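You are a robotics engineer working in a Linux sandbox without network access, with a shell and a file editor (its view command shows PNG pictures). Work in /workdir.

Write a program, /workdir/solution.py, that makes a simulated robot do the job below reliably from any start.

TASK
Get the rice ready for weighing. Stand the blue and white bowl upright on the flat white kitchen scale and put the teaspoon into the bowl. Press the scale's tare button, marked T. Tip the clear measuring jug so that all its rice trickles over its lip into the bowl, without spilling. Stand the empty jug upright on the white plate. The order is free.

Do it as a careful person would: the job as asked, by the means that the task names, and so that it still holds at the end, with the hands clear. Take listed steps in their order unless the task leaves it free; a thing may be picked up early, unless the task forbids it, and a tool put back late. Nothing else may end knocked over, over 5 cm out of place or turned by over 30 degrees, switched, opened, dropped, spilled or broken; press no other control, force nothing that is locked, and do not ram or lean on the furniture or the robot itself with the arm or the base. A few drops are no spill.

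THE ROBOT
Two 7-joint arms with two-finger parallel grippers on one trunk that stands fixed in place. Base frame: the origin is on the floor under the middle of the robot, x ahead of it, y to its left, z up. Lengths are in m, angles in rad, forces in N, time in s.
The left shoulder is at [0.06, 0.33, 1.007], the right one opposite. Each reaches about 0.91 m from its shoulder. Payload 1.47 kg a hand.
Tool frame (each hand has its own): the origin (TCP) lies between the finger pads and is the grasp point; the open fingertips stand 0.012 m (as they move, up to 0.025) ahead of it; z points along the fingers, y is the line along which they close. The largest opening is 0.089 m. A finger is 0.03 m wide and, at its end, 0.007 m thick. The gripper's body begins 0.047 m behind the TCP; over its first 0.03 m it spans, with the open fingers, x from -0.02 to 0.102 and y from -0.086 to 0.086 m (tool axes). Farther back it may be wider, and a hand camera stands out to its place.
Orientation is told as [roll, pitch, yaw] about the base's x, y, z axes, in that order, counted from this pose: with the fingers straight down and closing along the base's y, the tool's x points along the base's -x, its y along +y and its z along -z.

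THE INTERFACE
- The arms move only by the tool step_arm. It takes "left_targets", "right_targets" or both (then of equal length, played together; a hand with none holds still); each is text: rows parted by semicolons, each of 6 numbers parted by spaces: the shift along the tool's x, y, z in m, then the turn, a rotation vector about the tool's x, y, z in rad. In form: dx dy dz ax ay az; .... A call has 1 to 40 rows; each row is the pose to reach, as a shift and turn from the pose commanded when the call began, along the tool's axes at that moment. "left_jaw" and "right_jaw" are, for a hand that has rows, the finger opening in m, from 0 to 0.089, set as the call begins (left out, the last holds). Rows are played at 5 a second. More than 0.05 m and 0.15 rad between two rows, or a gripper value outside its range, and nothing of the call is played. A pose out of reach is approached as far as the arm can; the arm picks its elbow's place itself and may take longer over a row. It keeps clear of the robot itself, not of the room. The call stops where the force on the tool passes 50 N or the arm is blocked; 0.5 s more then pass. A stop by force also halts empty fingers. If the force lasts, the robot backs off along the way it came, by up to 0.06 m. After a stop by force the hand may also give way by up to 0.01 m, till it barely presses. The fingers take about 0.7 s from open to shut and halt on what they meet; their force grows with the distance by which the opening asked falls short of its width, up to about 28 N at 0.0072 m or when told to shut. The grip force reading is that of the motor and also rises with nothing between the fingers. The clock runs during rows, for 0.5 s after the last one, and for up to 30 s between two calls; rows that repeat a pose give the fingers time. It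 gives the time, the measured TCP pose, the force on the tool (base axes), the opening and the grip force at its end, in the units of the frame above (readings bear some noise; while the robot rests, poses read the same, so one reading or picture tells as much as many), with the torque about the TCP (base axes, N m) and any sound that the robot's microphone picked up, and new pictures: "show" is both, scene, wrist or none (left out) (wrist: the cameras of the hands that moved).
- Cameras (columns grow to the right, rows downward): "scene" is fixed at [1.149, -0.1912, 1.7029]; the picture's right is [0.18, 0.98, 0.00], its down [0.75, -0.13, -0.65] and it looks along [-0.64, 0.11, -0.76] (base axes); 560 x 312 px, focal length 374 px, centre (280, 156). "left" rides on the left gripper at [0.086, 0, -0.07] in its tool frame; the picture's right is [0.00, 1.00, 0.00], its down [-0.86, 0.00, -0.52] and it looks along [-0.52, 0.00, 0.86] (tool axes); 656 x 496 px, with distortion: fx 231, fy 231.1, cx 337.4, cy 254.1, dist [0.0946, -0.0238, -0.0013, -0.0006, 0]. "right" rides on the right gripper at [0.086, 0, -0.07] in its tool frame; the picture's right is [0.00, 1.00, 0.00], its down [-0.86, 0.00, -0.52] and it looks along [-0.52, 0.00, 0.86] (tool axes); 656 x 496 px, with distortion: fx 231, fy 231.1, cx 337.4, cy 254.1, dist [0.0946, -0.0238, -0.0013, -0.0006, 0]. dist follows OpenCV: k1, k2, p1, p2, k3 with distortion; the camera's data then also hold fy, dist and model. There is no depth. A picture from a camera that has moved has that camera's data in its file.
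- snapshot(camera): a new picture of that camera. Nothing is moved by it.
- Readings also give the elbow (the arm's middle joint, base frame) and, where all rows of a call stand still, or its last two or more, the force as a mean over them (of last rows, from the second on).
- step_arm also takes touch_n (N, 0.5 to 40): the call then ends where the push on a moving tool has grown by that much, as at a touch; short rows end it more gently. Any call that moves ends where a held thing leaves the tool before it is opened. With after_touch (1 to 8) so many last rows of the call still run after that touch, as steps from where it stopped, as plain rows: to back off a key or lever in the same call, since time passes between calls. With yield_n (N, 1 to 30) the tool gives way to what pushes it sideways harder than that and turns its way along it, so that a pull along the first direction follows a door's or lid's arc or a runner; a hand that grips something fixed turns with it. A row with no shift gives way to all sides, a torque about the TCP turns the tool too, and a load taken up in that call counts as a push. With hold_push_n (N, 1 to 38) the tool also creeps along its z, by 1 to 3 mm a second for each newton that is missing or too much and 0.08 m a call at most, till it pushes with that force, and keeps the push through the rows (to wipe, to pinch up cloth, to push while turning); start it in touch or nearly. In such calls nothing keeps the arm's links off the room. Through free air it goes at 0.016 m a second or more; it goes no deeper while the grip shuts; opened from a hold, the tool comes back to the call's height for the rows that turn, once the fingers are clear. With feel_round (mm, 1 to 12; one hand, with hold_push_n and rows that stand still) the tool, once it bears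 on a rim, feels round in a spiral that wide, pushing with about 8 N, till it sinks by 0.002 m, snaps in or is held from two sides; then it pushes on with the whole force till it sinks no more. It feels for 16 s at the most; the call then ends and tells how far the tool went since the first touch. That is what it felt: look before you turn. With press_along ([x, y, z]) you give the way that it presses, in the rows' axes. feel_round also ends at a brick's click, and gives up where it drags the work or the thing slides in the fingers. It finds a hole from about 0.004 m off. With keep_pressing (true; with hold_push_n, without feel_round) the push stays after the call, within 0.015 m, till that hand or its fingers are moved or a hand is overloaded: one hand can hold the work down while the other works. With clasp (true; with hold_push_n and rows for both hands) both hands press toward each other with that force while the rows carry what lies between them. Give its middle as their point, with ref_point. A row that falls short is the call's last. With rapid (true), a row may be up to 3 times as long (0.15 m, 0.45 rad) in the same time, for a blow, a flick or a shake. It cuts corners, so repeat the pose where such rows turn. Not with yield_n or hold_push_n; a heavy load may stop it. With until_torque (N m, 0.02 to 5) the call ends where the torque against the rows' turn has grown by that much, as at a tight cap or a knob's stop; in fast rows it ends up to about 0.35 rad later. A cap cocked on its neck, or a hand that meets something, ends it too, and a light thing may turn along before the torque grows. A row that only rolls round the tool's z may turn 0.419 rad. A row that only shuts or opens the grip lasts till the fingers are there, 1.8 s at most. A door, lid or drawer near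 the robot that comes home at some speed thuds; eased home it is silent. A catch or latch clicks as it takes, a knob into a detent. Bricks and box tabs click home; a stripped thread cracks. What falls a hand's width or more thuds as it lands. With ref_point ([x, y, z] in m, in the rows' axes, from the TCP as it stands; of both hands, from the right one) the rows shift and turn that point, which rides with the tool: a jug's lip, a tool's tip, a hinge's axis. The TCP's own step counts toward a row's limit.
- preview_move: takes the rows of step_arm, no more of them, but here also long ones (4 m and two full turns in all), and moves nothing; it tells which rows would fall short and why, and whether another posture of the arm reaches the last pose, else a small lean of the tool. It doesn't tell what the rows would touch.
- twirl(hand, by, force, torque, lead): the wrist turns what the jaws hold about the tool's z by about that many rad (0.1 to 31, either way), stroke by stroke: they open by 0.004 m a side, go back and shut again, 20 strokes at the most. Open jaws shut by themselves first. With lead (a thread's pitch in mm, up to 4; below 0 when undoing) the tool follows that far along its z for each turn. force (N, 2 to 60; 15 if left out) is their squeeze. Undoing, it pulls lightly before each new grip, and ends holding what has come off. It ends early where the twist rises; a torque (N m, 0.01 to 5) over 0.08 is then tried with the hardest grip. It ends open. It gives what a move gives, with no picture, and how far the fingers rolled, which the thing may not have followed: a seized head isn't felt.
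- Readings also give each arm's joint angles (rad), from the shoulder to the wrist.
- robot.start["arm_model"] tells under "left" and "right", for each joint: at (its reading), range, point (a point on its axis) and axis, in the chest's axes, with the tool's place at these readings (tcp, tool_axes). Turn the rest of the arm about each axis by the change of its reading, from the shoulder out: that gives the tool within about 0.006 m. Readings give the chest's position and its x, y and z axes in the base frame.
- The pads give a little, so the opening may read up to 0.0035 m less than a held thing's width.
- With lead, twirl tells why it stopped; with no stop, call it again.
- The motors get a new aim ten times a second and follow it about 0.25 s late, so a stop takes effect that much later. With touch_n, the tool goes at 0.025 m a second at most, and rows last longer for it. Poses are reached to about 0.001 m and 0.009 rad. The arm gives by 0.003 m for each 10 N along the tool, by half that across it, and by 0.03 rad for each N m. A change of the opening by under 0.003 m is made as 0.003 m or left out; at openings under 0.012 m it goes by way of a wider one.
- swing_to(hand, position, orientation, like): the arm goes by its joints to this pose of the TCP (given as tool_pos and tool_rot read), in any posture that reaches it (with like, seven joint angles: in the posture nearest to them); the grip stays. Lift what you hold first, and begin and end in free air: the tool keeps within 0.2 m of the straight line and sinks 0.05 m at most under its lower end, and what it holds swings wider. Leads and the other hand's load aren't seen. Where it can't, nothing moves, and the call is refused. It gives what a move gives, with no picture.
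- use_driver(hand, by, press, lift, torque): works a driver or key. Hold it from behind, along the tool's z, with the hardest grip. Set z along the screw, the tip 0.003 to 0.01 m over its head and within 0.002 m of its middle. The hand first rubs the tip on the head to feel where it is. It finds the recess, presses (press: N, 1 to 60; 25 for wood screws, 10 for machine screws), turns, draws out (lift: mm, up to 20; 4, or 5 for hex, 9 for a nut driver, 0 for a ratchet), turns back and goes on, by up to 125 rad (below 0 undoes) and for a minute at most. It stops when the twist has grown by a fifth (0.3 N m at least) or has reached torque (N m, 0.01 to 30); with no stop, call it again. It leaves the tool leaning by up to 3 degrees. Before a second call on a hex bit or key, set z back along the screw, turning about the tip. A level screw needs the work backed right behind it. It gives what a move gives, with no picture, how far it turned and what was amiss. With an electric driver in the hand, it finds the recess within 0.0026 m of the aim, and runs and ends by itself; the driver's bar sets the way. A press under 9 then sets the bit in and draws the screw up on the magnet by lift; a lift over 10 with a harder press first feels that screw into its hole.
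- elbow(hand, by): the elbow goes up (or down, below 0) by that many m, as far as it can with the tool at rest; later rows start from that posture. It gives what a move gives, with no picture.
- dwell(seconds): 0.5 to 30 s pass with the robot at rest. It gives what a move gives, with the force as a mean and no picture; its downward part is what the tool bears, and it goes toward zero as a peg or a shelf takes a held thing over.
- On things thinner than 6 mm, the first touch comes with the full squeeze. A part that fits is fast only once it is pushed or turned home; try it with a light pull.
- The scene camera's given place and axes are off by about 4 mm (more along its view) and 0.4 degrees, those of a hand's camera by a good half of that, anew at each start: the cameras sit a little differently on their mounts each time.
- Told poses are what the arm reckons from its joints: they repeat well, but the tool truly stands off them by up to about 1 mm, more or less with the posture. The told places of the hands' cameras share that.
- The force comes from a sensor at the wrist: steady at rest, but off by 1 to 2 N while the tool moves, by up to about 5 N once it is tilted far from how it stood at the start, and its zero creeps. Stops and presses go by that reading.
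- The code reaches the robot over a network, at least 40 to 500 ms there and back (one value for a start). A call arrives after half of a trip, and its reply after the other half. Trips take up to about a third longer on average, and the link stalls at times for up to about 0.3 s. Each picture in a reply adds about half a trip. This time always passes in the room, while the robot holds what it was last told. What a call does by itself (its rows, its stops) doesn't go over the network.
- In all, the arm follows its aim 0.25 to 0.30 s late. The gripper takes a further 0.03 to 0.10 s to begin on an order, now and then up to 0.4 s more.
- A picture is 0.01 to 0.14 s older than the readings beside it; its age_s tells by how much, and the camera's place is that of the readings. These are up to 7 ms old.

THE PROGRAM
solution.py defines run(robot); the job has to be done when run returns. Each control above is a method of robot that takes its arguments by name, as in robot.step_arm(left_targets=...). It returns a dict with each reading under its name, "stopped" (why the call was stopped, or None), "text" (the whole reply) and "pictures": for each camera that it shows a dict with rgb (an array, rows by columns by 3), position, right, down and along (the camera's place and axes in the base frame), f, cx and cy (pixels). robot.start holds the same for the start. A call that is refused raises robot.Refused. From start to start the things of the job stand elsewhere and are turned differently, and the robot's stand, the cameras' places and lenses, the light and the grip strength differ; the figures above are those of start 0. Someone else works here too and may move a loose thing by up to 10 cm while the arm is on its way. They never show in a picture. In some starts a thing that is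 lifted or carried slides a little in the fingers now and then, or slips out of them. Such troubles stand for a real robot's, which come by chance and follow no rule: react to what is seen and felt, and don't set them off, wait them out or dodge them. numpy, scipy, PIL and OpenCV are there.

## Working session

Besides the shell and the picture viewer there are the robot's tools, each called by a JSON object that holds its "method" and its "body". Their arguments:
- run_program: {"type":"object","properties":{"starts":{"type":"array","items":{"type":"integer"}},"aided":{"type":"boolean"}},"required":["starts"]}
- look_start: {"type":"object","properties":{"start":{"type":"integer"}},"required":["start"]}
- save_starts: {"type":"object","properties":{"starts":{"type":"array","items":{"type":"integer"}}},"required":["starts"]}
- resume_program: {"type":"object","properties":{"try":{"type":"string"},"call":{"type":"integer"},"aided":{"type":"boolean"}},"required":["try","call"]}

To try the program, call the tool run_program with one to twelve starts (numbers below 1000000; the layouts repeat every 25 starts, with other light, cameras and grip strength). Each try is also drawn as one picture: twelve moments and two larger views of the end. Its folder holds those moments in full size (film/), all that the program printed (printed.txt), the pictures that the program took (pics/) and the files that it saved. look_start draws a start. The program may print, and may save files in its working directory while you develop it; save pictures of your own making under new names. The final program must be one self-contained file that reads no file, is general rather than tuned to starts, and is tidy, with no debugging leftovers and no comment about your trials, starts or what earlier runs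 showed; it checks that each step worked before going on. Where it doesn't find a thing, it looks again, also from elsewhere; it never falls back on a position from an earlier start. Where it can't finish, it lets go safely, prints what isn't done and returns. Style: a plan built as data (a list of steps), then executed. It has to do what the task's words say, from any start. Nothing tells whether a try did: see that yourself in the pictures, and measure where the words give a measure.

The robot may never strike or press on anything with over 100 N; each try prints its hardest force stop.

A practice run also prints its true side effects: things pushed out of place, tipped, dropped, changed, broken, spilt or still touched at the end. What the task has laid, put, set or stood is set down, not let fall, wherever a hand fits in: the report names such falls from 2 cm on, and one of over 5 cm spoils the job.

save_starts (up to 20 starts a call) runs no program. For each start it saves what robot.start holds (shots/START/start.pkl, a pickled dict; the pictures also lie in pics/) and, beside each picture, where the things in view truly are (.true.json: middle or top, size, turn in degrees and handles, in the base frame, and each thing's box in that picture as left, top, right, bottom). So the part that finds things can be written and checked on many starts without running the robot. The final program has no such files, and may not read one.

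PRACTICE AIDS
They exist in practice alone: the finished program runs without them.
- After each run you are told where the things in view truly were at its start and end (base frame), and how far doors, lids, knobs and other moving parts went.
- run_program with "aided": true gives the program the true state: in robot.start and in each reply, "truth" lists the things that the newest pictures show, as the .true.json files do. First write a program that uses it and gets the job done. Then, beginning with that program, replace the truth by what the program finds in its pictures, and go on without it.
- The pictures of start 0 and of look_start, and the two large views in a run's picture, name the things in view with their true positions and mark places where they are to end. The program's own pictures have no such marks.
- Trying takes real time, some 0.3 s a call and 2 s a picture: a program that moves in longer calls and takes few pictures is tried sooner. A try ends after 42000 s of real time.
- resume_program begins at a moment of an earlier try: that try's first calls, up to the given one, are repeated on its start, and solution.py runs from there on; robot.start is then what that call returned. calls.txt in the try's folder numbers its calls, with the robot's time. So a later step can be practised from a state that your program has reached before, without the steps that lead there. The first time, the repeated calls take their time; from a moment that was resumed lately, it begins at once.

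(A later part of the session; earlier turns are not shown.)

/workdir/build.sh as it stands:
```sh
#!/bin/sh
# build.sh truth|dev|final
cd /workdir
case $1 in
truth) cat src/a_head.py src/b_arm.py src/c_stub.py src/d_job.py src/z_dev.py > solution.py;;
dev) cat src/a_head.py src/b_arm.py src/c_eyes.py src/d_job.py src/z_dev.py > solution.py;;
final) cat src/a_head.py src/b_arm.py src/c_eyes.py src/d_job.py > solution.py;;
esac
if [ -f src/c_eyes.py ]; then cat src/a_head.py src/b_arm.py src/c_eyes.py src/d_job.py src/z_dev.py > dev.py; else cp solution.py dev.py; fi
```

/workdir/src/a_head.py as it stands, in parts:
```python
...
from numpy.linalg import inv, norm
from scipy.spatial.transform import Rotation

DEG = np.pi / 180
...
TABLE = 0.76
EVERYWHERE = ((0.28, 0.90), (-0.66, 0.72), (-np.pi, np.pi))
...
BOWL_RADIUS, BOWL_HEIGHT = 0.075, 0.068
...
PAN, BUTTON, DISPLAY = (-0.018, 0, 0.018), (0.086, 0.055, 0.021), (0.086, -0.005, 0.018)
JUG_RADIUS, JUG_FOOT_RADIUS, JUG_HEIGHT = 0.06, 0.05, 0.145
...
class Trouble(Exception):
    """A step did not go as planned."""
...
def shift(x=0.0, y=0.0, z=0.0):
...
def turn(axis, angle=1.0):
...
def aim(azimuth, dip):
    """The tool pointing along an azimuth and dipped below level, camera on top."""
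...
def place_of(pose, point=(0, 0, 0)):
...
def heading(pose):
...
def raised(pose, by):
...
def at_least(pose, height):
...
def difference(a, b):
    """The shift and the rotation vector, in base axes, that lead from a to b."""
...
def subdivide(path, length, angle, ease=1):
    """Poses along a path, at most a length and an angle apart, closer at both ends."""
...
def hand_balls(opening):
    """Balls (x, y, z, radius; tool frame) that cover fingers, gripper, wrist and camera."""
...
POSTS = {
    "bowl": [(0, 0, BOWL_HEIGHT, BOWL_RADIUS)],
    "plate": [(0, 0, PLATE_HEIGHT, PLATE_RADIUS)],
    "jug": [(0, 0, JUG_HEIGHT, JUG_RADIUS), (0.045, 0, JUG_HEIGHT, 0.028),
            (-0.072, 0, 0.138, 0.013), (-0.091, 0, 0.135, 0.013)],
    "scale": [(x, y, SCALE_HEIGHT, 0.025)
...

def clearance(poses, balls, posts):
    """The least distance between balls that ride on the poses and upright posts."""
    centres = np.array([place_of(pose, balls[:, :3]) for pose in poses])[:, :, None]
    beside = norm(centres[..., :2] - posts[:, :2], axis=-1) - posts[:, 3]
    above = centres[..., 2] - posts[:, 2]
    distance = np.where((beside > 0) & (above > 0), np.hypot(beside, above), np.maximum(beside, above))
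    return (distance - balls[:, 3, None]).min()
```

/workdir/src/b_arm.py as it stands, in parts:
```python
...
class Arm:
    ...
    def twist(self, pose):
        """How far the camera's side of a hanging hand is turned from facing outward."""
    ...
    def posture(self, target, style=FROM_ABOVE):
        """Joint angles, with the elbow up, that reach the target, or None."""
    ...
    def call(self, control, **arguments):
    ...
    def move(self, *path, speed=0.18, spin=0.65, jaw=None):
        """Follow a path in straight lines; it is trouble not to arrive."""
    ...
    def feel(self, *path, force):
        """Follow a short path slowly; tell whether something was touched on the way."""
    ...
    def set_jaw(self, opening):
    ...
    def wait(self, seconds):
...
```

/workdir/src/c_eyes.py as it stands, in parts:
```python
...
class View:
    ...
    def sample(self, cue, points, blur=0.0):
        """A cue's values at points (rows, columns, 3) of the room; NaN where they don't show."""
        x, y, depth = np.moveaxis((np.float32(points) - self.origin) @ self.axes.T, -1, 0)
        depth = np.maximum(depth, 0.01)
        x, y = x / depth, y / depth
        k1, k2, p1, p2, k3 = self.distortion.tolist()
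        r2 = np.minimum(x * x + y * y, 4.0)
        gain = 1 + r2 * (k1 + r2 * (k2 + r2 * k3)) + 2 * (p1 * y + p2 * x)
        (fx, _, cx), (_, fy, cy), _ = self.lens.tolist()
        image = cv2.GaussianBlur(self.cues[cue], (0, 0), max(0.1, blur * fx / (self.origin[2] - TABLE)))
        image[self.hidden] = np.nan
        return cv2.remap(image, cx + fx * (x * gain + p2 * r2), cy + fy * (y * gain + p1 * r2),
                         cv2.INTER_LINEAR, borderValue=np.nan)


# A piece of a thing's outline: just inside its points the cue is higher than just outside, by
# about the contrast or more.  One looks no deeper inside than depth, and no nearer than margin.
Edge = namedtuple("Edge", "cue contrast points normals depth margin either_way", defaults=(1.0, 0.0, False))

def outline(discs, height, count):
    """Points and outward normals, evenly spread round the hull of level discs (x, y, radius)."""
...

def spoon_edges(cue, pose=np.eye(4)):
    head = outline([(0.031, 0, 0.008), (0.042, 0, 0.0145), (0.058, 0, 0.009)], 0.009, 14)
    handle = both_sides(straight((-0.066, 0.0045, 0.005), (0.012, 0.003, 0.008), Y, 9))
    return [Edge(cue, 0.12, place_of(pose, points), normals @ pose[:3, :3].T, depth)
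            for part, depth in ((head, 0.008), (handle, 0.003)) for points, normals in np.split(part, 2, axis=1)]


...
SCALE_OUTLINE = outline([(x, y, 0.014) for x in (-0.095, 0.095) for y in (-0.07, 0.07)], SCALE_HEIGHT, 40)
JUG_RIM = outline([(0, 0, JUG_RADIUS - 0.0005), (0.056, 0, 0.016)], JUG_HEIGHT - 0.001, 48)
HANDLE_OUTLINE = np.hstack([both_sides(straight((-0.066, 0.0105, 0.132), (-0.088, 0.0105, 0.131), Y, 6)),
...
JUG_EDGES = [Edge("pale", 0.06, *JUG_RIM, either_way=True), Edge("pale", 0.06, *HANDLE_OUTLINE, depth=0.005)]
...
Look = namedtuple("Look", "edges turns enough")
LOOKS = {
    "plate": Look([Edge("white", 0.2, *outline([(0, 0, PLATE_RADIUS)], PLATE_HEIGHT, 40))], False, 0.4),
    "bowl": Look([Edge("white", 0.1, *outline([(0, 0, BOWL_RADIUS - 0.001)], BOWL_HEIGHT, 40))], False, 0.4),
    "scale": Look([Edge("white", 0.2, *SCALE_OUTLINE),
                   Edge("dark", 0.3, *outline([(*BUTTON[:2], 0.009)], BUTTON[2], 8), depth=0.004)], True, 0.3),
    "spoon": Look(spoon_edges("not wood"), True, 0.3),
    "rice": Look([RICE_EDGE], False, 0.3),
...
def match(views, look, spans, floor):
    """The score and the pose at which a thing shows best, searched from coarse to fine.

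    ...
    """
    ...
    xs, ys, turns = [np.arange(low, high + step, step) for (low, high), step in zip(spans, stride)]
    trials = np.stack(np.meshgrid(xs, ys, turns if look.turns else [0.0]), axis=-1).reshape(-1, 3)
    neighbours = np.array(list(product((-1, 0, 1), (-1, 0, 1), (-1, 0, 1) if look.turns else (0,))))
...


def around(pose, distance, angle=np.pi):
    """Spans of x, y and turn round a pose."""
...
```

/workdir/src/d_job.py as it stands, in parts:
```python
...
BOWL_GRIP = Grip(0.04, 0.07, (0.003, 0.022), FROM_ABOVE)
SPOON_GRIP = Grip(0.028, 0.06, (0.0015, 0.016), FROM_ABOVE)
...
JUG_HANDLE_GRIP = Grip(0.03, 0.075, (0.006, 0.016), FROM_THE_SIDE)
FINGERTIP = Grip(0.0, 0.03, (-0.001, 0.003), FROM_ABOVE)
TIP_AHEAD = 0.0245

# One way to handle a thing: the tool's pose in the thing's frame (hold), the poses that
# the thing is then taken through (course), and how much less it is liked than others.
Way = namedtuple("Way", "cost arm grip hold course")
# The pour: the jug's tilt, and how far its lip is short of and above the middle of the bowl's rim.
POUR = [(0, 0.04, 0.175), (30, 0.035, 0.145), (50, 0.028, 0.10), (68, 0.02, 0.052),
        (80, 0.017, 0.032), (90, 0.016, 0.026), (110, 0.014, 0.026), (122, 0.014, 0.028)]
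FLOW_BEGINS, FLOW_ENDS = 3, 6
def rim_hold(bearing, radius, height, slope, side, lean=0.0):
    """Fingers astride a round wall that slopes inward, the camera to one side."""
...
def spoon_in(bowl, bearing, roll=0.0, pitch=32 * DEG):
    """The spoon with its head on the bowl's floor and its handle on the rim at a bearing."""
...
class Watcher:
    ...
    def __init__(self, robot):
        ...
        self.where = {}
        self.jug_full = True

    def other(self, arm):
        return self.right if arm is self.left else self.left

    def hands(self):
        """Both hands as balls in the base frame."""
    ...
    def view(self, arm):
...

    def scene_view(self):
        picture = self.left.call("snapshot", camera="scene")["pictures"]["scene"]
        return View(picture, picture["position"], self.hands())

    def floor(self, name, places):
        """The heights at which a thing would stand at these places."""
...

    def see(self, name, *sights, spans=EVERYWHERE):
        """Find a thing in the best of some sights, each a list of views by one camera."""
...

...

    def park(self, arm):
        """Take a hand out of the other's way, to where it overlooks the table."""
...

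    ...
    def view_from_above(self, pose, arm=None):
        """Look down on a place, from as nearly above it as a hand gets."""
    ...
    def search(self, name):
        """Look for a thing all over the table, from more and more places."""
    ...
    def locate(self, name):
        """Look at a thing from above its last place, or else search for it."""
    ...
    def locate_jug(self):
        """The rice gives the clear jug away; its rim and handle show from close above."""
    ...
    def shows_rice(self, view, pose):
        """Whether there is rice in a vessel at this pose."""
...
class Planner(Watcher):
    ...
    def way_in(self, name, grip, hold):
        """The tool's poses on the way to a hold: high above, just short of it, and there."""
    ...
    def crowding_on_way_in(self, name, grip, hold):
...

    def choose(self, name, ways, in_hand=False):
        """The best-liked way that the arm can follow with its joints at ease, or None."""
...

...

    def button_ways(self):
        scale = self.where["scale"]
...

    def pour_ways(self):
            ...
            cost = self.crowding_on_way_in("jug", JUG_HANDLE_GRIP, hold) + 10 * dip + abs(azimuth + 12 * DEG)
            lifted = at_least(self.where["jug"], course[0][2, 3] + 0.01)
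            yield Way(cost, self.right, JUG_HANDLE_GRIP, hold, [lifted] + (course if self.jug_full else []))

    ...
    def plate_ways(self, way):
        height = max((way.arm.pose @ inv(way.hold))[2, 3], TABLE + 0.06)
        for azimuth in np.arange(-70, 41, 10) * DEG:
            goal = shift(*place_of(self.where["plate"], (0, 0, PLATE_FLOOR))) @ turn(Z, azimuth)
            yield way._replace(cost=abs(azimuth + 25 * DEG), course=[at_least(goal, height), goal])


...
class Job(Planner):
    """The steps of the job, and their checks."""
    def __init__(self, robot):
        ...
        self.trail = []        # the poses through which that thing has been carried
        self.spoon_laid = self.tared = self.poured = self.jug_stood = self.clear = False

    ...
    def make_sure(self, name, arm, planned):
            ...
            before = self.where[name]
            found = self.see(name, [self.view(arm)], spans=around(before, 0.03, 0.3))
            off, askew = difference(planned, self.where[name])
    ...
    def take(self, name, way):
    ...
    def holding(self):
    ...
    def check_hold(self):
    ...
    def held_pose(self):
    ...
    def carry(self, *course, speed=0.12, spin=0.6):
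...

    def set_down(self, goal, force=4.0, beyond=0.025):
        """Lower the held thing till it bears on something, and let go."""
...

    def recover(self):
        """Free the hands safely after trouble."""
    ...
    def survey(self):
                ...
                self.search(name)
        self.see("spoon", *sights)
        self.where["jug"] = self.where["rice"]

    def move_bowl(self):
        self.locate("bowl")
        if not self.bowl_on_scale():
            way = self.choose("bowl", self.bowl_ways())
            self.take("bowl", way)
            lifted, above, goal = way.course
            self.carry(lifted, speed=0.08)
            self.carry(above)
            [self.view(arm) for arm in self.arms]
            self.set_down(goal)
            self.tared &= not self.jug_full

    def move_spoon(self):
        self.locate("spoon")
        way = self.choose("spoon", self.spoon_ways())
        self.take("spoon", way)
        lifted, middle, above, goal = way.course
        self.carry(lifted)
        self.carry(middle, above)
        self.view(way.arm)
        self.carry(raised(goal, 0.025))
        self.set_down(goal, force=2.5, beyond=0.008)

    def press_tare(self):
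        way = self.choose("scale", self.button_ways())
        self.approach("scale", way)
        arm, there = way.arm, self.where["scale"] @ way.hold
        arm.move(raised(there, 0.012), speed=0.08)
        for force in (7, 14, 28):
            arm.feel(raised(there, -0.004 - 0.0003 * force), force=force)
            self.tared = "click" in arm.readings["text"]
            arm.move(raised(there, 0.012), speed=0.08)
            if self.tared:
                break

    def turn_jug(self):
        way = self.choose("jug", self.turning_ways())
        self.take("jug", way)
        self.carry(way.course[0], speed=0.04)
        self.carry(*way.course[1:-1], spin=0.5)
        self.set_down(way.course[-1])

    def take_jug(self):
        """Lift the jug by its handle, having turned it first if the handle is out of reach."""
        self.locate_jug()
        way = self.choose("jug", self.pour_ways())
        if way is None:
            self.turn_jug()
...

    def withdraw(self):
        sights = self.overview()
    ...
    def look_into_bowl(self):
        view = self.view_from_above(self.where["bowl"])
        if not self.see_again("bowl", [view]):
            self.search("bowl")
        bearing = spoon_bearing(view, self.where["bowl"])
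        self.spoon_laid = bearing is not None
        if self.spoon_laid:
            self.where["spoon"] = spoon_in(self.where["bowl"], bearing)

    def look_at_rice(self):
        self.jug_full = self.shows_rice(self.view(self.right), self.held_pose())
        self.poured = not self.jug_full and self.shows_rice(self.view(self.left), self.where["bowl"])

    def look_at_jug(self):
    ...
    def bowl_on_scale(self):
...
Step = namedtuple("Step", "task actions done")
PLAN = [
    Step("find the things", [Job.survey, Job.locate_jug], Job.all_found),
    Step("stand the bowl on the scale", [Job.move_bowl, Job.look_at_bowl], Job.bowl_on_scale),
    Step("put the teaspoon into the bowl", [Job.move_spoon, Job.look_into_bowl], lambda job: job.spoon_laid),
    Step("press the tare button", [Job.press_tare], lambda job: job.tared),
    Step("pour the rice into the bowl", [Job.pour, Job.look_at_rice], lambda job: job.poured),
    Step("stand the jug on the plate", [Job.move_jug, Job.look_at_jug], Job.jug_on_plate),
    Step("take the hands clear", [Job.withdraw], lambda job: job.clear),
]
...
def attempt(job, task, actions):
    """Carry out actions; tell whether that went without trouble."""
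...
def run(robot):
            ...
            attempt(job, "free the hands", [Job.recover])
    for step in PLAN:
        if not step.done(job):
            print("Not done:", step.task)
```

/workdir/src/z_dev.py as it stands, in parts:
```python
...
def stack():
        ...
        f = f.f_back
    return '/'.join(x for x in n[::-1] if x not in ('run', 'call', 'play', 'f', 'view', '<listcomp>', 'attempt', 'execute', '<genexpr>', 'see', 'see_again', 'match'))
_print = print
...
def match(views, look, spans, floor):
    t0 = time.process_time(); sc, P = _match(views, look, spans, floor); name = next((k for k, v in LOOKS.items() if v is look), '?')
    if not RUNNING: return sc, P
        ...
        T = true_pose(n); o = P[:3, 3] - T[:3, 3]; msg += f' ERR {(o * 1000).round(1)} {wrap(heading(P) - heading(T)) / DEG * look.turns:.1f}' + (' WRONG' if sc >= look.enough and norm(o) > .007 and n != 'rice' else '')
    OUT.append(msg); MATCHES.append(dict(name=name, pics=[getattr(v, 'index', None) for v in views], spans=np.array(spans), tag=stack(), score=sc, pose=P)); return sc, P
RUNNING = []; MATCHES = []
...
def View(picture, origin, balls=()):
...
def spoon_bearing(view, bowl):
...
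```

```bash
cd /workdir; cp -r src src_v2; python - <<'E'
import re
def sub(f,a,b,n=1):
    s=open(f).read(); assert s.count(a)>=1,(f,a); assert n!=1 or s.count(a)==1,(f,a,s.count(a)); open(f,'w').write(s.replace(a,b))
A,C,D='src/a_head.py','src/c_eyes.py','src/d_job.py'
sub(A,'''

def clearance(''','''# The underside of each thing that is carried, as level discs (x, y, z, radius).
UNDERSIDES = {
    "bowl": [(0, 0, 0, BOWL_RADIUS)],
    "jug": [(0, 0, 0, JUG_FOOT_RADIUS + 0.005), (-0.091, 0, 0.02, 0.013)],
    "spoon": [(x, 0, 0, 0.015) for x in np.linspace(-0.066, 0.066, 6)],
}


def clearance(''')
sub(C,'''"bowl": Look([Edge("white", 0.1, *outline([(0, 0, BOWL_RADIUS - 0.001)], BOWL_HEIGHT, 40))], False, 0.4),''',
'''"bowl": Look([Edge("white", 0.2, *BOWL_RIM, either_way=True)], False, 0.36),''')
sub(C,'JUG_RIM = outline','BOWL_RIM = outline([(0, 0, BOWL_RADIUS - 0.001)], BOWL_HEIGHT, 40)\nJUG_RIM = outline')
sub(C,'Look(spoon_edges("not wood"), True, 0.3)','Look(spoon_edges("not wood"), True, 0.5)')
sub(C,'''def spoon_edges(cue, pose=np.eye(4)):''','''def spoon_edges():''')
sub(C,'''Edge(cue, 0.12, place_of(pose, points), normals @ pose[:3, :3].T, depth)
            for part, depth in ((head, 0.008), (handle, 0.003)) for points, normals in np.split(part, 2, axis=1)]''','''Edge("not wood", 0.12, *half, depth)
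            for part, depth in ((head, 0.008), (handle, 0.003)) for half in np.split(part, 2, axis=1)]''')
sub(C,'spoon_edges("not wood")','spoon_edges()')
sub(C,'turns if look.turns else [0.0]','turns if look.turns else np.mean(spans[2])')
sub(C,'''                         cv2.INTER_LINEAR, borderValue=np.nan)
''','''                         cv2.INTER_LINEAR, borderValue=np.nan)

    def shows(self, points):
        """Whether most of these points are in plain view."""
        return np.isfinite(self.sample("white", [points])).mean() > 0.6
''')
s=open(D).read()
s=s.replace('''POUR = [(0, 0.04, 0.175), (30, 0.035, 0.145), (50, 0.028, 0.10), (68, 0.02, 0.052),
        (80, 0.017, 0.032),''','''POUR = [(0, 0.09, 0.097), (30, 0.052, 0.07), (50, 0.03, 0.058), (68, 0.02, 0.042),
        (80, 0.017, 0.03),''')
s=s.replace('TIP_AHEAD = 0.0245\n','TIP_AHEAD = 0.0245\nHEADROOM = 0.022\n')
s=s.replace('''# the thing is then taken through (course), and how much less it is liked than others.''','''# the thing is then to take (course), and how much less it is liked than others.''')
a=s.index('    def scene_view'); b=s.index('    def floor(')
s=s[:a]+'''    def scene_view(self):
        picture = self.left.call("snapshot", camera="scene")["pictures"]["scene"]
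        return View(picture, picture["position"] + self.scene_offset, self.hands())

'''+s[b:]
s=s.replace('''        self.jug_full = True

    def other''','''        self.jug_full = True
        self.scene_offset = np.zeros(3)

    def other''')
a=s.index('    def see(self'); b=s.index('    def park(')
s=s[:a]+'''    def look(self, name):
        return LOOKS["empty jug" if name == "jug" and not self.jug_full else name]

    def best_match(self, name, sights, spans, look=None):
        """The score and pose of a thing in the best of some sights, each a list of views."""
        found = [match(views, look or self.look(name), spans, partial(self.floor, name)) for views in sights]
        return max(found, key=lambda pair: pair[0])

    def see(self, name, *sights, spans=EVERYWHERE, look=None):
        score, pose = self.best_match(name, sights, spans, look)
        if score >= self.look(name).enough:
            self.where[name] = pose
        return score >= self.look(name).enough

    def see_again(self, name, *sights):
        return self.see(name, *sights, spans=around(self.where[name], 0.14))

    def see_closely(self, name, view):
        """Find a thing at its last place, by those of its edges that the hand doesn't hide."""
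        pose, look = self.where[name], self.look(name)
        edges = [edge for edge in look.edges if view.shows(place_of(pose, edge.points))]
        if 0 < len(edges) < len(look.edges):
            look = look._replace(edges=edges, turns=False)
        return self.see(name, [view], spans=around(pose, 0.03, 0.3), look=look)

    def has_moved(self, name):
        """Whether a thing shows better somewhere else, from wherever the cameras are."""
        sights = [[self.scene_view()]] + [[self.view(arm)] for arm in self.arms]
        there, _ = self.best_match(name, sights, around(self.where[name], 0.004, 0.06))
        elsewhere, pose = self.best_match(name, sights, around(self.where[name], 0.14))
        moved = elsewhere > max(there + 0.1, self.look(name).enough)
        if moved:
            self.where[name] = pose
        return moved

    def align_scene_camera(self):
        """Shift the fixed camera till it agrees with the hands' about the plate."""
        score, pose = self.best_match("plate", [[self.scene_view()]], around(self.where["plate"], 0.03))
        if score >= LOOKS["plate"].enough:
            self.scene_offset += difference(pose, self.where["plate"])[0]

'''+s[b:]
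a=s.index('    def choose('); b=s.index('    def button_ways')
s=s[:a]+'''    def skim(self, name, hold, poses):
        """The poses, each as low as lets the held thing and the hand pass over everything."""
        posts = np.vstack([self.posts(*(set(POSTS) - {name})), (0, 0, TABLE, 9)])
        discs, balls, heights = np.array(UNDERSIDES[name]), hand_balls(0.01), []
        radii = np.append(discs[:, 3], balls[:, 3])[:, None]
        for pose in poses:
            lows = np.vstack([place_of(pose, discs[:, :3]), place_of(pose @ hold, balls[:, :3]) - balls[:, 3:] * Z])
            over = norm(lows[:, None, :2] - posts[:, :2], axis=2) < radii + posts[:, 3] + HEADROOM
            heights.append(pose[2, 3] + (posts[:, 2] - lows[:, 2:])[over].max() + HEADROOM)
        heights = maximum_filter1d(heights, 3)
        heights = np.minimum(np.maximum.accumulate(heights), np.maximum.accumulate(heights[::-1])[::-1])
        return [raised(pose, height - pose[2, 3]) for pose, height in zip(poses, heights)]

    def route(self, name, way, start, goal):
        """A low course from over the start to over the goal: straight, or round a corner."""
        first, last = (way.arm.bearing(pose @ way.hold) + way.arm.twist(pose @ way.hold) for pose in (start, goal))
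        near, far = sorted((start[:2, 3], goal[:2, 3]), key=lambda place: place[0])
        courses = []
        for x, y in ((near + far) / 2, (near[0], far[1])):
            middle = shift(x, y) @ turn(Z, heading(start) + (last - first) / 2)
            level = [raised(pose, -pose[2, 3]) for pose in (start, start, middle, goal)]
            courses.append(self.skim(name, way.hold, level[:1] + subdivide(level, 0.02, 0.15)))
        return min(courses, key=lambda course: sum(pose[2, 3] - TABLE for pose in course))

    def choose(self, name, ways, in_hand=False):
        """The best-liked way that the arm can follow with its joints at ease, or None."""
        best, least = None, np.inf
        for way in sorted(ways, key=lambda way: way.cost):
            if way.cost >= least:
                break
            arm, course = way.arm, [pose @ way.hold for pose in way.course]
            path = [arm.pose] if in_hand else self.way_in(name, way.grip, way.hold)
            if not all(map(arm.may_reach, path + course)):
                continue
            if course:
                route = self.route(name, way, path[-1] @ inv(way.hold), way.course[0])
                course = [pose @ way.hold for pose in route] + course
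            leeway = arm.leeway(path + course, arm.joints if in_hand else arm.posture(path[0], way.grip.style))
            cost = way.cost + 12 * max(0.0, 0.3 - leeway)
            if leeway > 0.05 and cost < least:
                best, least = way, cost
        return best

    def bowl_ways(self):
        bowl, pan = self.where["bowl"], shift(*place_of(self.where["scale"], PAN))
        for arm, side, first in product(self.arms, (1, -1), np.arange(-180, 180, 30) * DEG):
            bearing = arm.bearing(bowl) + np.pi + first - heading(bowl)
            hold = rim_hold(bearing, 0.0725, 0.066, 19 * DEG, side)
            cost = self.crowding_on_way_in("bowl", BOWL_GRIP, hold) + (arm is self.right)
            for last in np.arange(-90, 91, 30) * DEG:
                goal = pan @ turn(Z, arm.bearing(pan) + np.pi + last - bearing)
                crowding = self.crowding([goal @ hold], hand_balls(BOWL_GRIP.opening), "jug")
                awkward = 0.3 * (abs(first) + abs(last) + abs(first - last) + abs(arm.twist(goal @ hold)))
                yield Way(cost + crowding + awkward, arm, BOWL_GRIP, hold, [goal])

    def spoon_ways(self):
        spoon, bowl, balls = self.where["spoon"], self.where["bowl"], hand_balls(SPOON_GRIP.opening)
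        for along, flip, lean in product((-0.012, -0.026, -0.04), (0, 1), np.array([0, 14, 24, -14]) * DEG):
            hold = (shift(along, 0, 0.002 + 0.015 * abs(np.sin(lean))) @ aim(np.pi * (1 - flip), np.pi / 2 - lean)
                    @ shift(z=-TIP_AHEAD))
            cost = (self.crowding_on_way_in("spoon", SPOON_GRIP, hold)
                    + 1.0 * flip + 8 * abs(lean) - 50 * (along + 0.012))
            for bearing, roll in product(np.arange(-120, 106, 15) * DEG, np.array([0, 20, -20]) * DEG):
                goal = spoon_in(bowl, bearing, roll, min(32 * DEG, 22 * DEG + lean) if flip else 32 * DEG)
                # The handle is best out of the way of both the button and the jug.
                awkward = (0.6 * abs(bearing + 50 * DEG) + 2 * abs(roll)
                           + self.crowding([goal @ hold], balls[balls[:, 2] < -0.06], "bowl", "jug"))
                for arm in self.arms:
                    effort = 0.15 * abs(arm.twist(spoon @ hold) - arm.twist(goal @ hold)) + 0.3 * (arm is self.right)
                    yield Way(cost + awkward + effort, arm, SPOON_GRIP, hold, [goal])

'''+s[b:]
s=s.replace('''            lifted = at_least(self.where["jug"], course[0][2, 3] + 0.01)
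            yield Way(cost, self.right, JUG_HANDLE_GRIP, hold, [lifted] + (course if self.jug_full else []))''','''            yield Way(cost, self.right, JUG_HANDLE_GRIP, hold, course if self.jug_full else [])''')
s=s.replace('''        height = max((way.arm.pose @ inv(way.hold))[2, 3], TABLE + 0.06)
''','').replace('course=[at_least(goal, height), goal])','course=[goal])')
s=s.replace('''self.see(name, [self.view(arm)], spans=around(before, 0.03, 0.3))''','''self.see_closely(name, self.view(arm))''')
a=s.index('    def set_down('); b=s.index('    def recover(')
s=s[:a]+'''    def bring(self, goal):
        """Carry the held thing, low over the table, till it is above a goal."""
        lifted, *course = self.route(*self.at_work, self.held_pose(), goal)
        self.carry(lifted, speed=0.06)
        self.carry(*course)

    def lower(self, goal):
        """Lower the held thing till it bears on something."""
        name, way = self.at_work
        force, beyond = (2.5, 0.008) if name == "spoon" else (4.0, 0.025)
        if self.held_pose()[2, 3] > goal[2, 3] + 0.035:
            self.carry(raised(goal, 0.025))
        way.arm.feel(raised(goal, -beyond) @ way.hold, force=force)
        self.check_hold()
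        self.where[name] = goal

    def let_go(self):
        (_, way), self.at_work = self.at_work, None
        way.arm.set_jaw(way.grip.opening)
        way.arm.move(way.arm.pose @ shift(z=-way.grip.back), speed=0.08)

    def set_on(self, base, goal):
        """Set the held thing down on another; follow that one if it is moved meanwhile."""
        for _ in range(3):
            aimed_at = self.where[base]
            self.bring(goal)
            if not self.has_moved(base):
                self.lower(goal)
                if not self.has_moved(base):
                    return self.let_go()
            goal = shift(*difference(aimed_at, self.where[base])[0]) @ goal
        raise Trouble(f"the {base} does not stay in its place")

    def put_back(self):
        """Retrace the held thing's trail, and set it down where it was taken."""
        gaps = [np.sum(norm(difference(self.held_pose(), pose), axis=1) * (1, 0.1)) for pose in self.trail]
        origin, *passed = self.trail[:np.argmin(gaps) + 1]
        if passed:
            self.carry(*passed[::-1], spin=0.4)
        self.lower(origin)
        self.let_go()

'''+s[b:]
s=s.replace('''        self.see("spoon", *sights)
        self.where["jug"] = self.where["rice"]
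''','''        self.see("spoon", *sights)
        self.align_scene_camera()
        self.where["jug"] = self.where["rice"]
''')
a=s.index('    def move_bowl('); b=s.index('    def press_tare(')
s=s[:a]+'''    def move_bowl(self):
        self.locate("scale")
        self.locate("bowl")
        if not self.bowl_on_scale():
            way = self.choose("bowl", self.bowl_ways())
            self.take("bowl", way)
            self.set_on("scale", way.course[0])
            self.tared &= not self.jug_full

    def move_spoon(self):
        if "spoon" not in self.where or not self.see_again("spoon", [self.view_from_above(self.where["spoon"])]):
            self.look_into_bowl()
            if self.spoon_laid:
                return
            self.search("spoon")
        way = self.choose("spoon", self.spoon_ways())
        self.take("spoon", way)
        self.set_on("bowl", way.course[0])

'''+s[b:]
s=s.replace('''        self.set_down(way.course[-1])
''','''        self.lower(way.course[-1])
        self.let_go()
''')
a=s.index('        self.view(way.arm)\n        self.carry(way.course[0], speed=0.08)'); b=s.index('    def withdraw(')
s=s[:a]+'''        self.view(way.arm)
        return way

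    def pour(self):
        way = self.at_work[1] if self.holding() else self.take_jug()
        self.bring(way.course[0])
        self.carry(way.course[0])
        if self.has_moved("bowl"):
            raise Trouble("the bowl is no longer where it was seen")
        beside_bowl = len(self.trail)
        self.carry(*way.course[1:FLOW_BEGINS + 1], spin=0.35)
        self.carry(*way.course[FLOW_BEGINS + 1:FLOW_ENDS + 1], spin=0.06)
        self.carry(*way.course[FLOW_ENDS + 1:], spin=0.12)
        way.arm.wait(1.5)
        self.jug_full = False
        self.carry(*way.course[-2::-1], spin=0.5)
        del self.trail[beside_bowl:]

    def move_jug(self):
        held = self.at_work[1] if self.holding() else self.take_jug()
        self.has_moved("plate")
        way = self.choose("jug", self.plate_ways(held), in_hand=True)
        if way is None:
            raise Trouble("the plate is out of reach")
        self.set_on("plate", way.course[0])

'''+s[b:]
s=s.replace('"""Lift the jug by its handle,','"""Grip the jug by its handle,')
s=s.replace('''        self.locate_jug()
        self.jug_stood = True
''','''        """The jug stands upright if its rim shows where it then would."""
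        views = [self.view_from_above(shift(y=y) @ self.where["jug"], self.right) for y in (0.05, -0.05)]
        rim = LOOKS["jug"]._replace(edges=JUG_EDGES[:1], turns=False)
        if not self.see("jug", views, spans=around(self.where["jug"], 0.02), look=rim):
            self.locate_jug()
        self.jug_stood = True
''')
s=s.replace('''    for step in PLAN:
        if not step.done(job):''','''    if not job.clear:
        attempt(job, "free the hands", [Job.recover, Job.overview])
    for step in PLAN:
        if not step.done(job):''')
open(D,'w').write(s)
sub(A,'from scipy.spatial','from scipy.ndimage import maximum_filter1d\nfrom scipy.spatial')
Z='src/z_dev.py'
sub(Z,"name = next((k for k, v in LOOKS.items() if v is look), '?')","name = next((k for k, v in LOOKS.items() if v is look), None) or next(k for k, v in LOOKS.items() if any(e is look.edges[0] for e in v.edges))")
sub(Z,"'see', 'see_again', 'match')","'see', 'see_again', 'match', 'best_match', 'see_closely', 'scene_view')")
sub(Z,"score=sc, pose=P))","score=sc, pose=P, turns=look.turns, edges=[i for i, e in enumerate(LOOKS[name].edges) if any(e is x for x in look.edges)]))")
E
./build.sh dev; cat plantest.py
```

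```text
import pickle,time,sys
from dev import *
import dev
from tab import truth
print=dev._print
class R: pass
def job_for(s):
    r=R(); r.start=pickle.load(open(f'shots/{s}/start.pkl','rb')); j=Job(r)
    T={NAMES[k]:v for k,v in truth(s).items() if k in NAMES}
    j.where={n:true_pose(n,T) for n in T}
    return j
def desc(j,name,ways):
    t=time.time(); w=j.choose(name,ways); t=time.time()-t
    if w is None: return None,f'{name} NONE {t:.1f}s'
    path=j.way_in(name,w.grip,w.hold)+[p@w.hold for p in w.course]
    lw=w.arm.leeway(path,w.arm.posture(path[0],w.grip.style))
    return w,f"{name} {w.arm.side[0]} c{w.cost:.1f} lw{lw:.2f} tw{w.arm.twist(path[2])/DEG:.0f}>{w.arm.twist(path[-1])/DEG:.0f} h{heading(w.course[-1])/DEG if w.course else 0:.0f} {t:.1f}s"
def whole(j):
    o=[]
    w,m=desc(j,'bowl',j.bowl_ways());o.append(m); j.where['bowl']=j.where['scale']@shift(*PAN)
    w,m=desc(j,'spoon',j.spoon_ways());o.append(m); j.where['spoon']=w.course[-1] if w else spoon_in(j.where['bowl'],-1)
    w,m=desc(j,'scale',j.button_ways());o.append(m)
    w,m=desc(j,'jug',j.pour_ways())
    if w is None:
        w,m=desc(j,'jug',j.turning_ways());o.append('T'+m)
        if w: j.where['jug']=w.course[-1]; w,m=desc(j,'jug',j.pour_ways())
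    o.append(m); return ' | '.join(o)
if __name__=='__main__':
    for s in range(25): print(s,whole(job_for(s)))
```

```bash
cd /workdir; python - <<'E'
def sub(f,a,b):
    s=open(f).read(); assert s.count(a)==1,(f,a,s.count(a)); open(f,'w').write(s.replace(a,b))
D='src/d_job.py'
sub(D,'''        self.poured = not self.jug_full and self.shows_rice(self.view(self.left), self.where["bowl"])
''','''        self.rice_in_bowl = self.shows_rice(self.view(self.left), self.where["bowl"])
''')
sub(D,'self.tared = self.poured = self.jug_stood','self.tared = self.rice_in_bowl = self.jug_stood')
sub(D,'lambda job: job.poured),','lambda job: not job.jug_full),')
sub(D,'''    Step("take the hands clear"''','''    Step("see that the rice lies in the bowl", [Job.look_into_bowl], lambda job: job.rice_in_bowl),
    Step("take the hands clear"''')
sub(D,'''        if not self.see_again("bowl", [view]):
            self.search("bowl")
        bearing = spoon_bearing(view, self.where["bowl"])
        self.spoon_laid = bearing is not None
        if self.spoon_laid:
            self.where["spoon"] = spoon_in(self.where["bowl"], bearing)
''','''        if not self.see_again("bowl", [view]):
            self.search("bowl")
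            view = self.view_from_above(self.where["bowl"])
        if not self.jug_full:
            self.rice_in_bowl = self.shows_rice(view, self.where["bowl"])
        elif (bearing := spoon_bearing(view, self.where["bowl"])) is not None:
            self.spoon_laid, self.where["spoon"] = True, spoon_in(self.where["bowl"], bearing)
''')
sub('plantest.py',"path=j.way_in(name,w.grip,w.hold)+[p@w.hold for p in w.course]","rt=j.route(name,w,j.where[name],w.course[0]) if w.course else []; path=j.way_in(name,w.grip,w.hold)+[p@w.hold for p in rt+w.course]; hs=[p[2,3]-TABLE for p in rt] or [0]")
sub('plantest.py',""" {t:.1f}s"
def whole""",""" z{np.mean(hs)*100:.0f}/{max(hs)*100:.0f} {t:.0f}s"
def whole""")
sub('plantest.py',"    o.append(m); return","    o.append(m)\n    if w:\n        st=w.course[0]; ws=[x for x in j.plate_ways(w)]; r=j.route('jug',w,st,min(ws,key=lambda x:x.cost).course[0]); o.append(f'z{max(p[2,3] for p in r)-TABLE:.2f}')\n    return")
E
./build.sh dev; python -V; time python plantest.py
```

```text
Python 3.13.15
0 bowl l c0.6 lw0.46 tw-55>-57 h-18 z4/4 0s | spoon r c2.9 lw0.45 tw-101>-41 h165 z11/14 0s | scale l c0.8 lw0.45 tw44>44 h0 z0/0 0s | jug r c3.6 lw0.23 tw80>-23 h160 z3/4 0s | z0.04
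1 bowl l c0.5 lw0.33 tw90>90 h-31 z3/4 0s | spoon l c0.4 lw0.41 tw87>-35 h120 z8/14 0s | scale l c0.5 lw0.46 tw45>45 h0 z0/0 0s | jug r c3.5 lw0.27 tw47>-19 h170 z3/4 0s | z0.04
2 bowl l c0.5 lw0.29 tw90>90 h-42 z3/4 0s | spoon l c0.6 lw0.33 tw-77>-21 h135 z12/14 0s | scale l c0.5 lw0.46 tw45>45 h0 z0/0 0s | jug r c3.5 lw0.27 tw73>-19 h170 z3/4 0s | z0.04
3 bowl l c0.5 lw0.31 tw90>90 h-36 z3/4 0s | spoon l c0.6 lw0.41 tw136>-35 h120 z9/14 0s | scale l c0.5 lw0.46 tw45>45 h0 z0/0 0s | Tjug r c1.9 lw0.31 tw154>-17 h25 z2/2 0s | jug r c3.5 lw0.30 tw102>-19 h170 z3/4 0s | z0.04
4 bowl l c0.5 lw0.29 tw-90>-90 h-40 z3/4 0s | spoon l c0.2 lw0.43 tw-77>-29 h120 z10/14 0s | scale l c0.3 lw0.53 tw60>60 h0 z0/0 0s | Tjug r c0.3 lw0.90 tw33>-11 h0 z2/2 0s | jug r c3.7 lw0.31 tw75>-8 h180 z3/4 0s | z0.04
5 bowl l c0.5 lw0.35 tw90>90 h-34 z3/4 0s | spoon l c0.2 lw0.42 tw-73>-26 h135 z10/14 0s | scale l c0.7 lw0.44 tw44>44 h0 z0/0 0s | Tjug r c1.2 lw0.67 tw128>-31 h-0 z2/2 0s | jug r c3.6 lw0.10 tw61>-30 h160 z3/4 0s | z0.04
6 bowl l c0.5 lw0.32 tw-90>-90 h-14 z4/4 0s | spoon l c0.4 lw0.41 tw94>-31 h120 z9/14 0s | scale l c0.3 lw0.52 tw60>60 h0 z0/0 0s | Tjug r c1.2 lw0.64 tw140>-20 h0 z2/2 0s | jug r c3.5 lw0.33 tw74>-15 h170 z3/4 0s | z0.04
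7 bowl l c0.6 lw0.38 tw-54>-56 h-22 z4/4 0s | spoon l c3.6 lw0.47 tw-130>-159 h180 z15/17 0s | scale l c0.5 lw0.64 tw45>45 h0 z0/0 0s | jug r c3.7 lw0.32 tw74>-15 h180 z3/4 0s | z0.04
8 bowl l c0.5 lw0.30 tw90>90 h-42 z3/4 0s | spoon l c0.4 lw0.30 tw-158>-25 h135 z15/16 0s | scale l c0.5 lw0.56 tw45>45 h0 z0/0 0s | jug r c3.5 lw0.22 tw68>-22 h170 z3/4 0s | z0.04
9 bowl l c0.5 lw0.36 tw-90>-90 h-21 z4/4 0s | spoon l c0.1 lw0.43 tw-38>-19 h135 z11/14 0s | scale l c0.8 lw0.45 tw44>44 h0 z0/0 0s | Tjug r c1.8 lw0.29 tw-155>12 h-0 z2/2 0s | jug r c3.6 lw0.22 tw78>-23 h160 z3/4 0s | z0.04
10 bowl l c0.5 lw0.29 tw-90>-90 h-37 z3/4 0s | spoon r c1.4 lw0.73 tw113>104 h135 z10/13 0s | scale l c0.3 lw0.53 tw60>60 h0 z0/0 0s | Tjug r c1.4 lw0.47 tw4>154 h-15 z2/2 0s | jug r c3.7 lw0.26 tw57>-8 h180 z3/4 0s | z0.04
11 bowl l c0.6 lw0.41 tw-55>-56 h-37 z3/4 0s | spoon l c0.6 lw0.24 tw161>-33 h120 z8/14 0s | scale l c0.3 lw0.64 tw60>60 h0 z0/0 0s | Tjug r c1.2 lw0.37 tw4>160 h-0 z2/2 0s | jug r c3.5 lw0.27 tw65>-21 h170 z3/4 0s | z0.04
12 bowl l c0.6 lw0.30 tw54>56 h-42 z3/4 0s | spoon l c0.6 lw0.31 tw148>-29 h120 z9/14 0s | scale l c0.3 lw0.53 tw60>60 h0 z0/0 0s | jug r c4.6 lw0.06 tw115>-11 h170 z3/4 0s | z0.04
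13 bowl l c0.5 lw0.33 tw-90>-90 h-18 z4/4 0s | spoon l c0.1 lw0.37 tw-26>-25 h135 z11/14 0s | scale l c0.5 lw0.56 tw45>45 h0 z0/0 0s | jug r c3.5 lw0.23 tw51>-22 h170 z3/4 0s | z0.04
14 bowl l c0.5 lw0.29 tw-90>-90 h-41 z3/4 0s | spoon r c0.8 lw0.54 tw84>-74 h135 z9/14 0s | scale l c0.3 lw0.52 tw60>60 h0 z0/0 0s | Tjug r c2.2 lw0.31 tw-15>163 h0 z2/2 0s | jug r c3.5 lw0.33 tw78>-15 h170 z3/4 0s | z0.04
15 bowl l c0.5 lw0.33 tw90>90 h-33 z3/4 0s | spoon l c0.3 lw0.39 tw-98>-21 h135 z8/14 0s | scale l c0.5 lw0.46 tw45>45 h0 z0/0 0s | jug r c3.5 lw0.26 tw38>-19 h170 z3/4 0s | z0.04
16 bowl l c0.5 lw0.35 tw90>90 h-35 z3/4 0s | spoon l c0.5 lw0.38 tw141>-26 h135 z8/14 0s | scale l c0.7 lw0.44 tw44>44 h0 z0/0 0s | jug r c3.6 lw0.11 tw60>-30 h160 z3/4 0s | z0.04
17 bowl l c0.8 lw0.55 tw20>24 h-31 z3/4 0s | spoon l c0.3 lw0.36 tw-133>-21 h135 z8/14 0s | scale l c0.5 lw0.46 tw45>45 h0 z0/0 0s | jug r c3.5 lw0.29 tw68>-19 h170 z3/4 0s | z0.04
18 bowl l c0.8 lw0.43 tw19>23 h-27 z4/4 0s | spoon r c1.6 lw0.37 tw126>112 h150 z12/13 0s | scale l c0.5 lw0.64 tw45>45 h0 z0/0 0s | Tjug r c1.2 lw0.54 tw-1>154 h0 z2/2 0s | jug r c3.7 lw0.31 tw57>-15 h180 z3/4 0s | z0.04
19 bowl l c0.5 lw0.31 tw90>90 h-34 z3/4 0s | spoon l c0.2 lw0.45 tw-80>-26 h135 z10/14 0s | scale l c0.7 lw0.44 tw44>44 h0 z0/0 0s | jug r c3.6 lw0.14 tw87>-30 h160 z3/4 0s | z0.04
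20 bowl l c0.5 lw0.31 tw90>90 h-42 z3/4 0s | spoon l c0.1 lw0.30 tw-20>-25 h135 z11/14 0s | scale l c0.5 lw0.56 tw45>45 h0 z0/0 0s | Tjug r c1.2 lw0.82 tw130>-32 h-0 z2/2 0s | jug r c3.5 lw0.23 tw59>-22 h170 z2/4 0s | z0.04
21 bowl l c0.5 lw0.30 tw-90>-90 h-19 z4/4 0s | spoon l c0.5 lw0.46 tw127>-39 h120 z8/14 0s | scale l c0.5 lw0.56 tw45>45 h0 z0/0 0s | jug r c3.5 lw0.22 tw68>-22 h170 z3/4 0s | z0.04
22 bowl l c0.5 lw0.29 tw90>90 h-23 z4/4 0s | spoon r c3.0 lw0.44 tw43>-63 h150 z13/14 0s | scale l c0.5 lw0.46 tw45>45 h0 z0/0 0s | jug r c3.5 lw0.27 tw73>-19 h170 z3/4 0s | z0.04
23 bowl l c0.6 lw0.45 tw-55>-56 h-26 z4/4 0s | spoon l c0.5 lw0.37 tw124>-33 h120 z10/14 0s | scale l c0.3 lw0.64 tw60>60 h0 z0/0 0s | jug r c3.7 lw0.31 tw70>-11 h180 z3/4 0s | z0.11
24 bowl l c0.5 lw0.31 tw-90>-90 h-16 z4/4 0s | spoon l c0.6 lw0.38 tw82>-22 h135 z12/14 0s | scale l c0.7 lw0.33 tw44>44 h0 z0/0 0s | Tjug r c1.2 lw0.51 tw14>-11 h-0 z2/2 0s | jug r c3.6 lw0.18 tw73>-27 h160 z3/4 0s | z0.04
real	0m13.402s
user	0m13.382s
sys	0m0.088s
```

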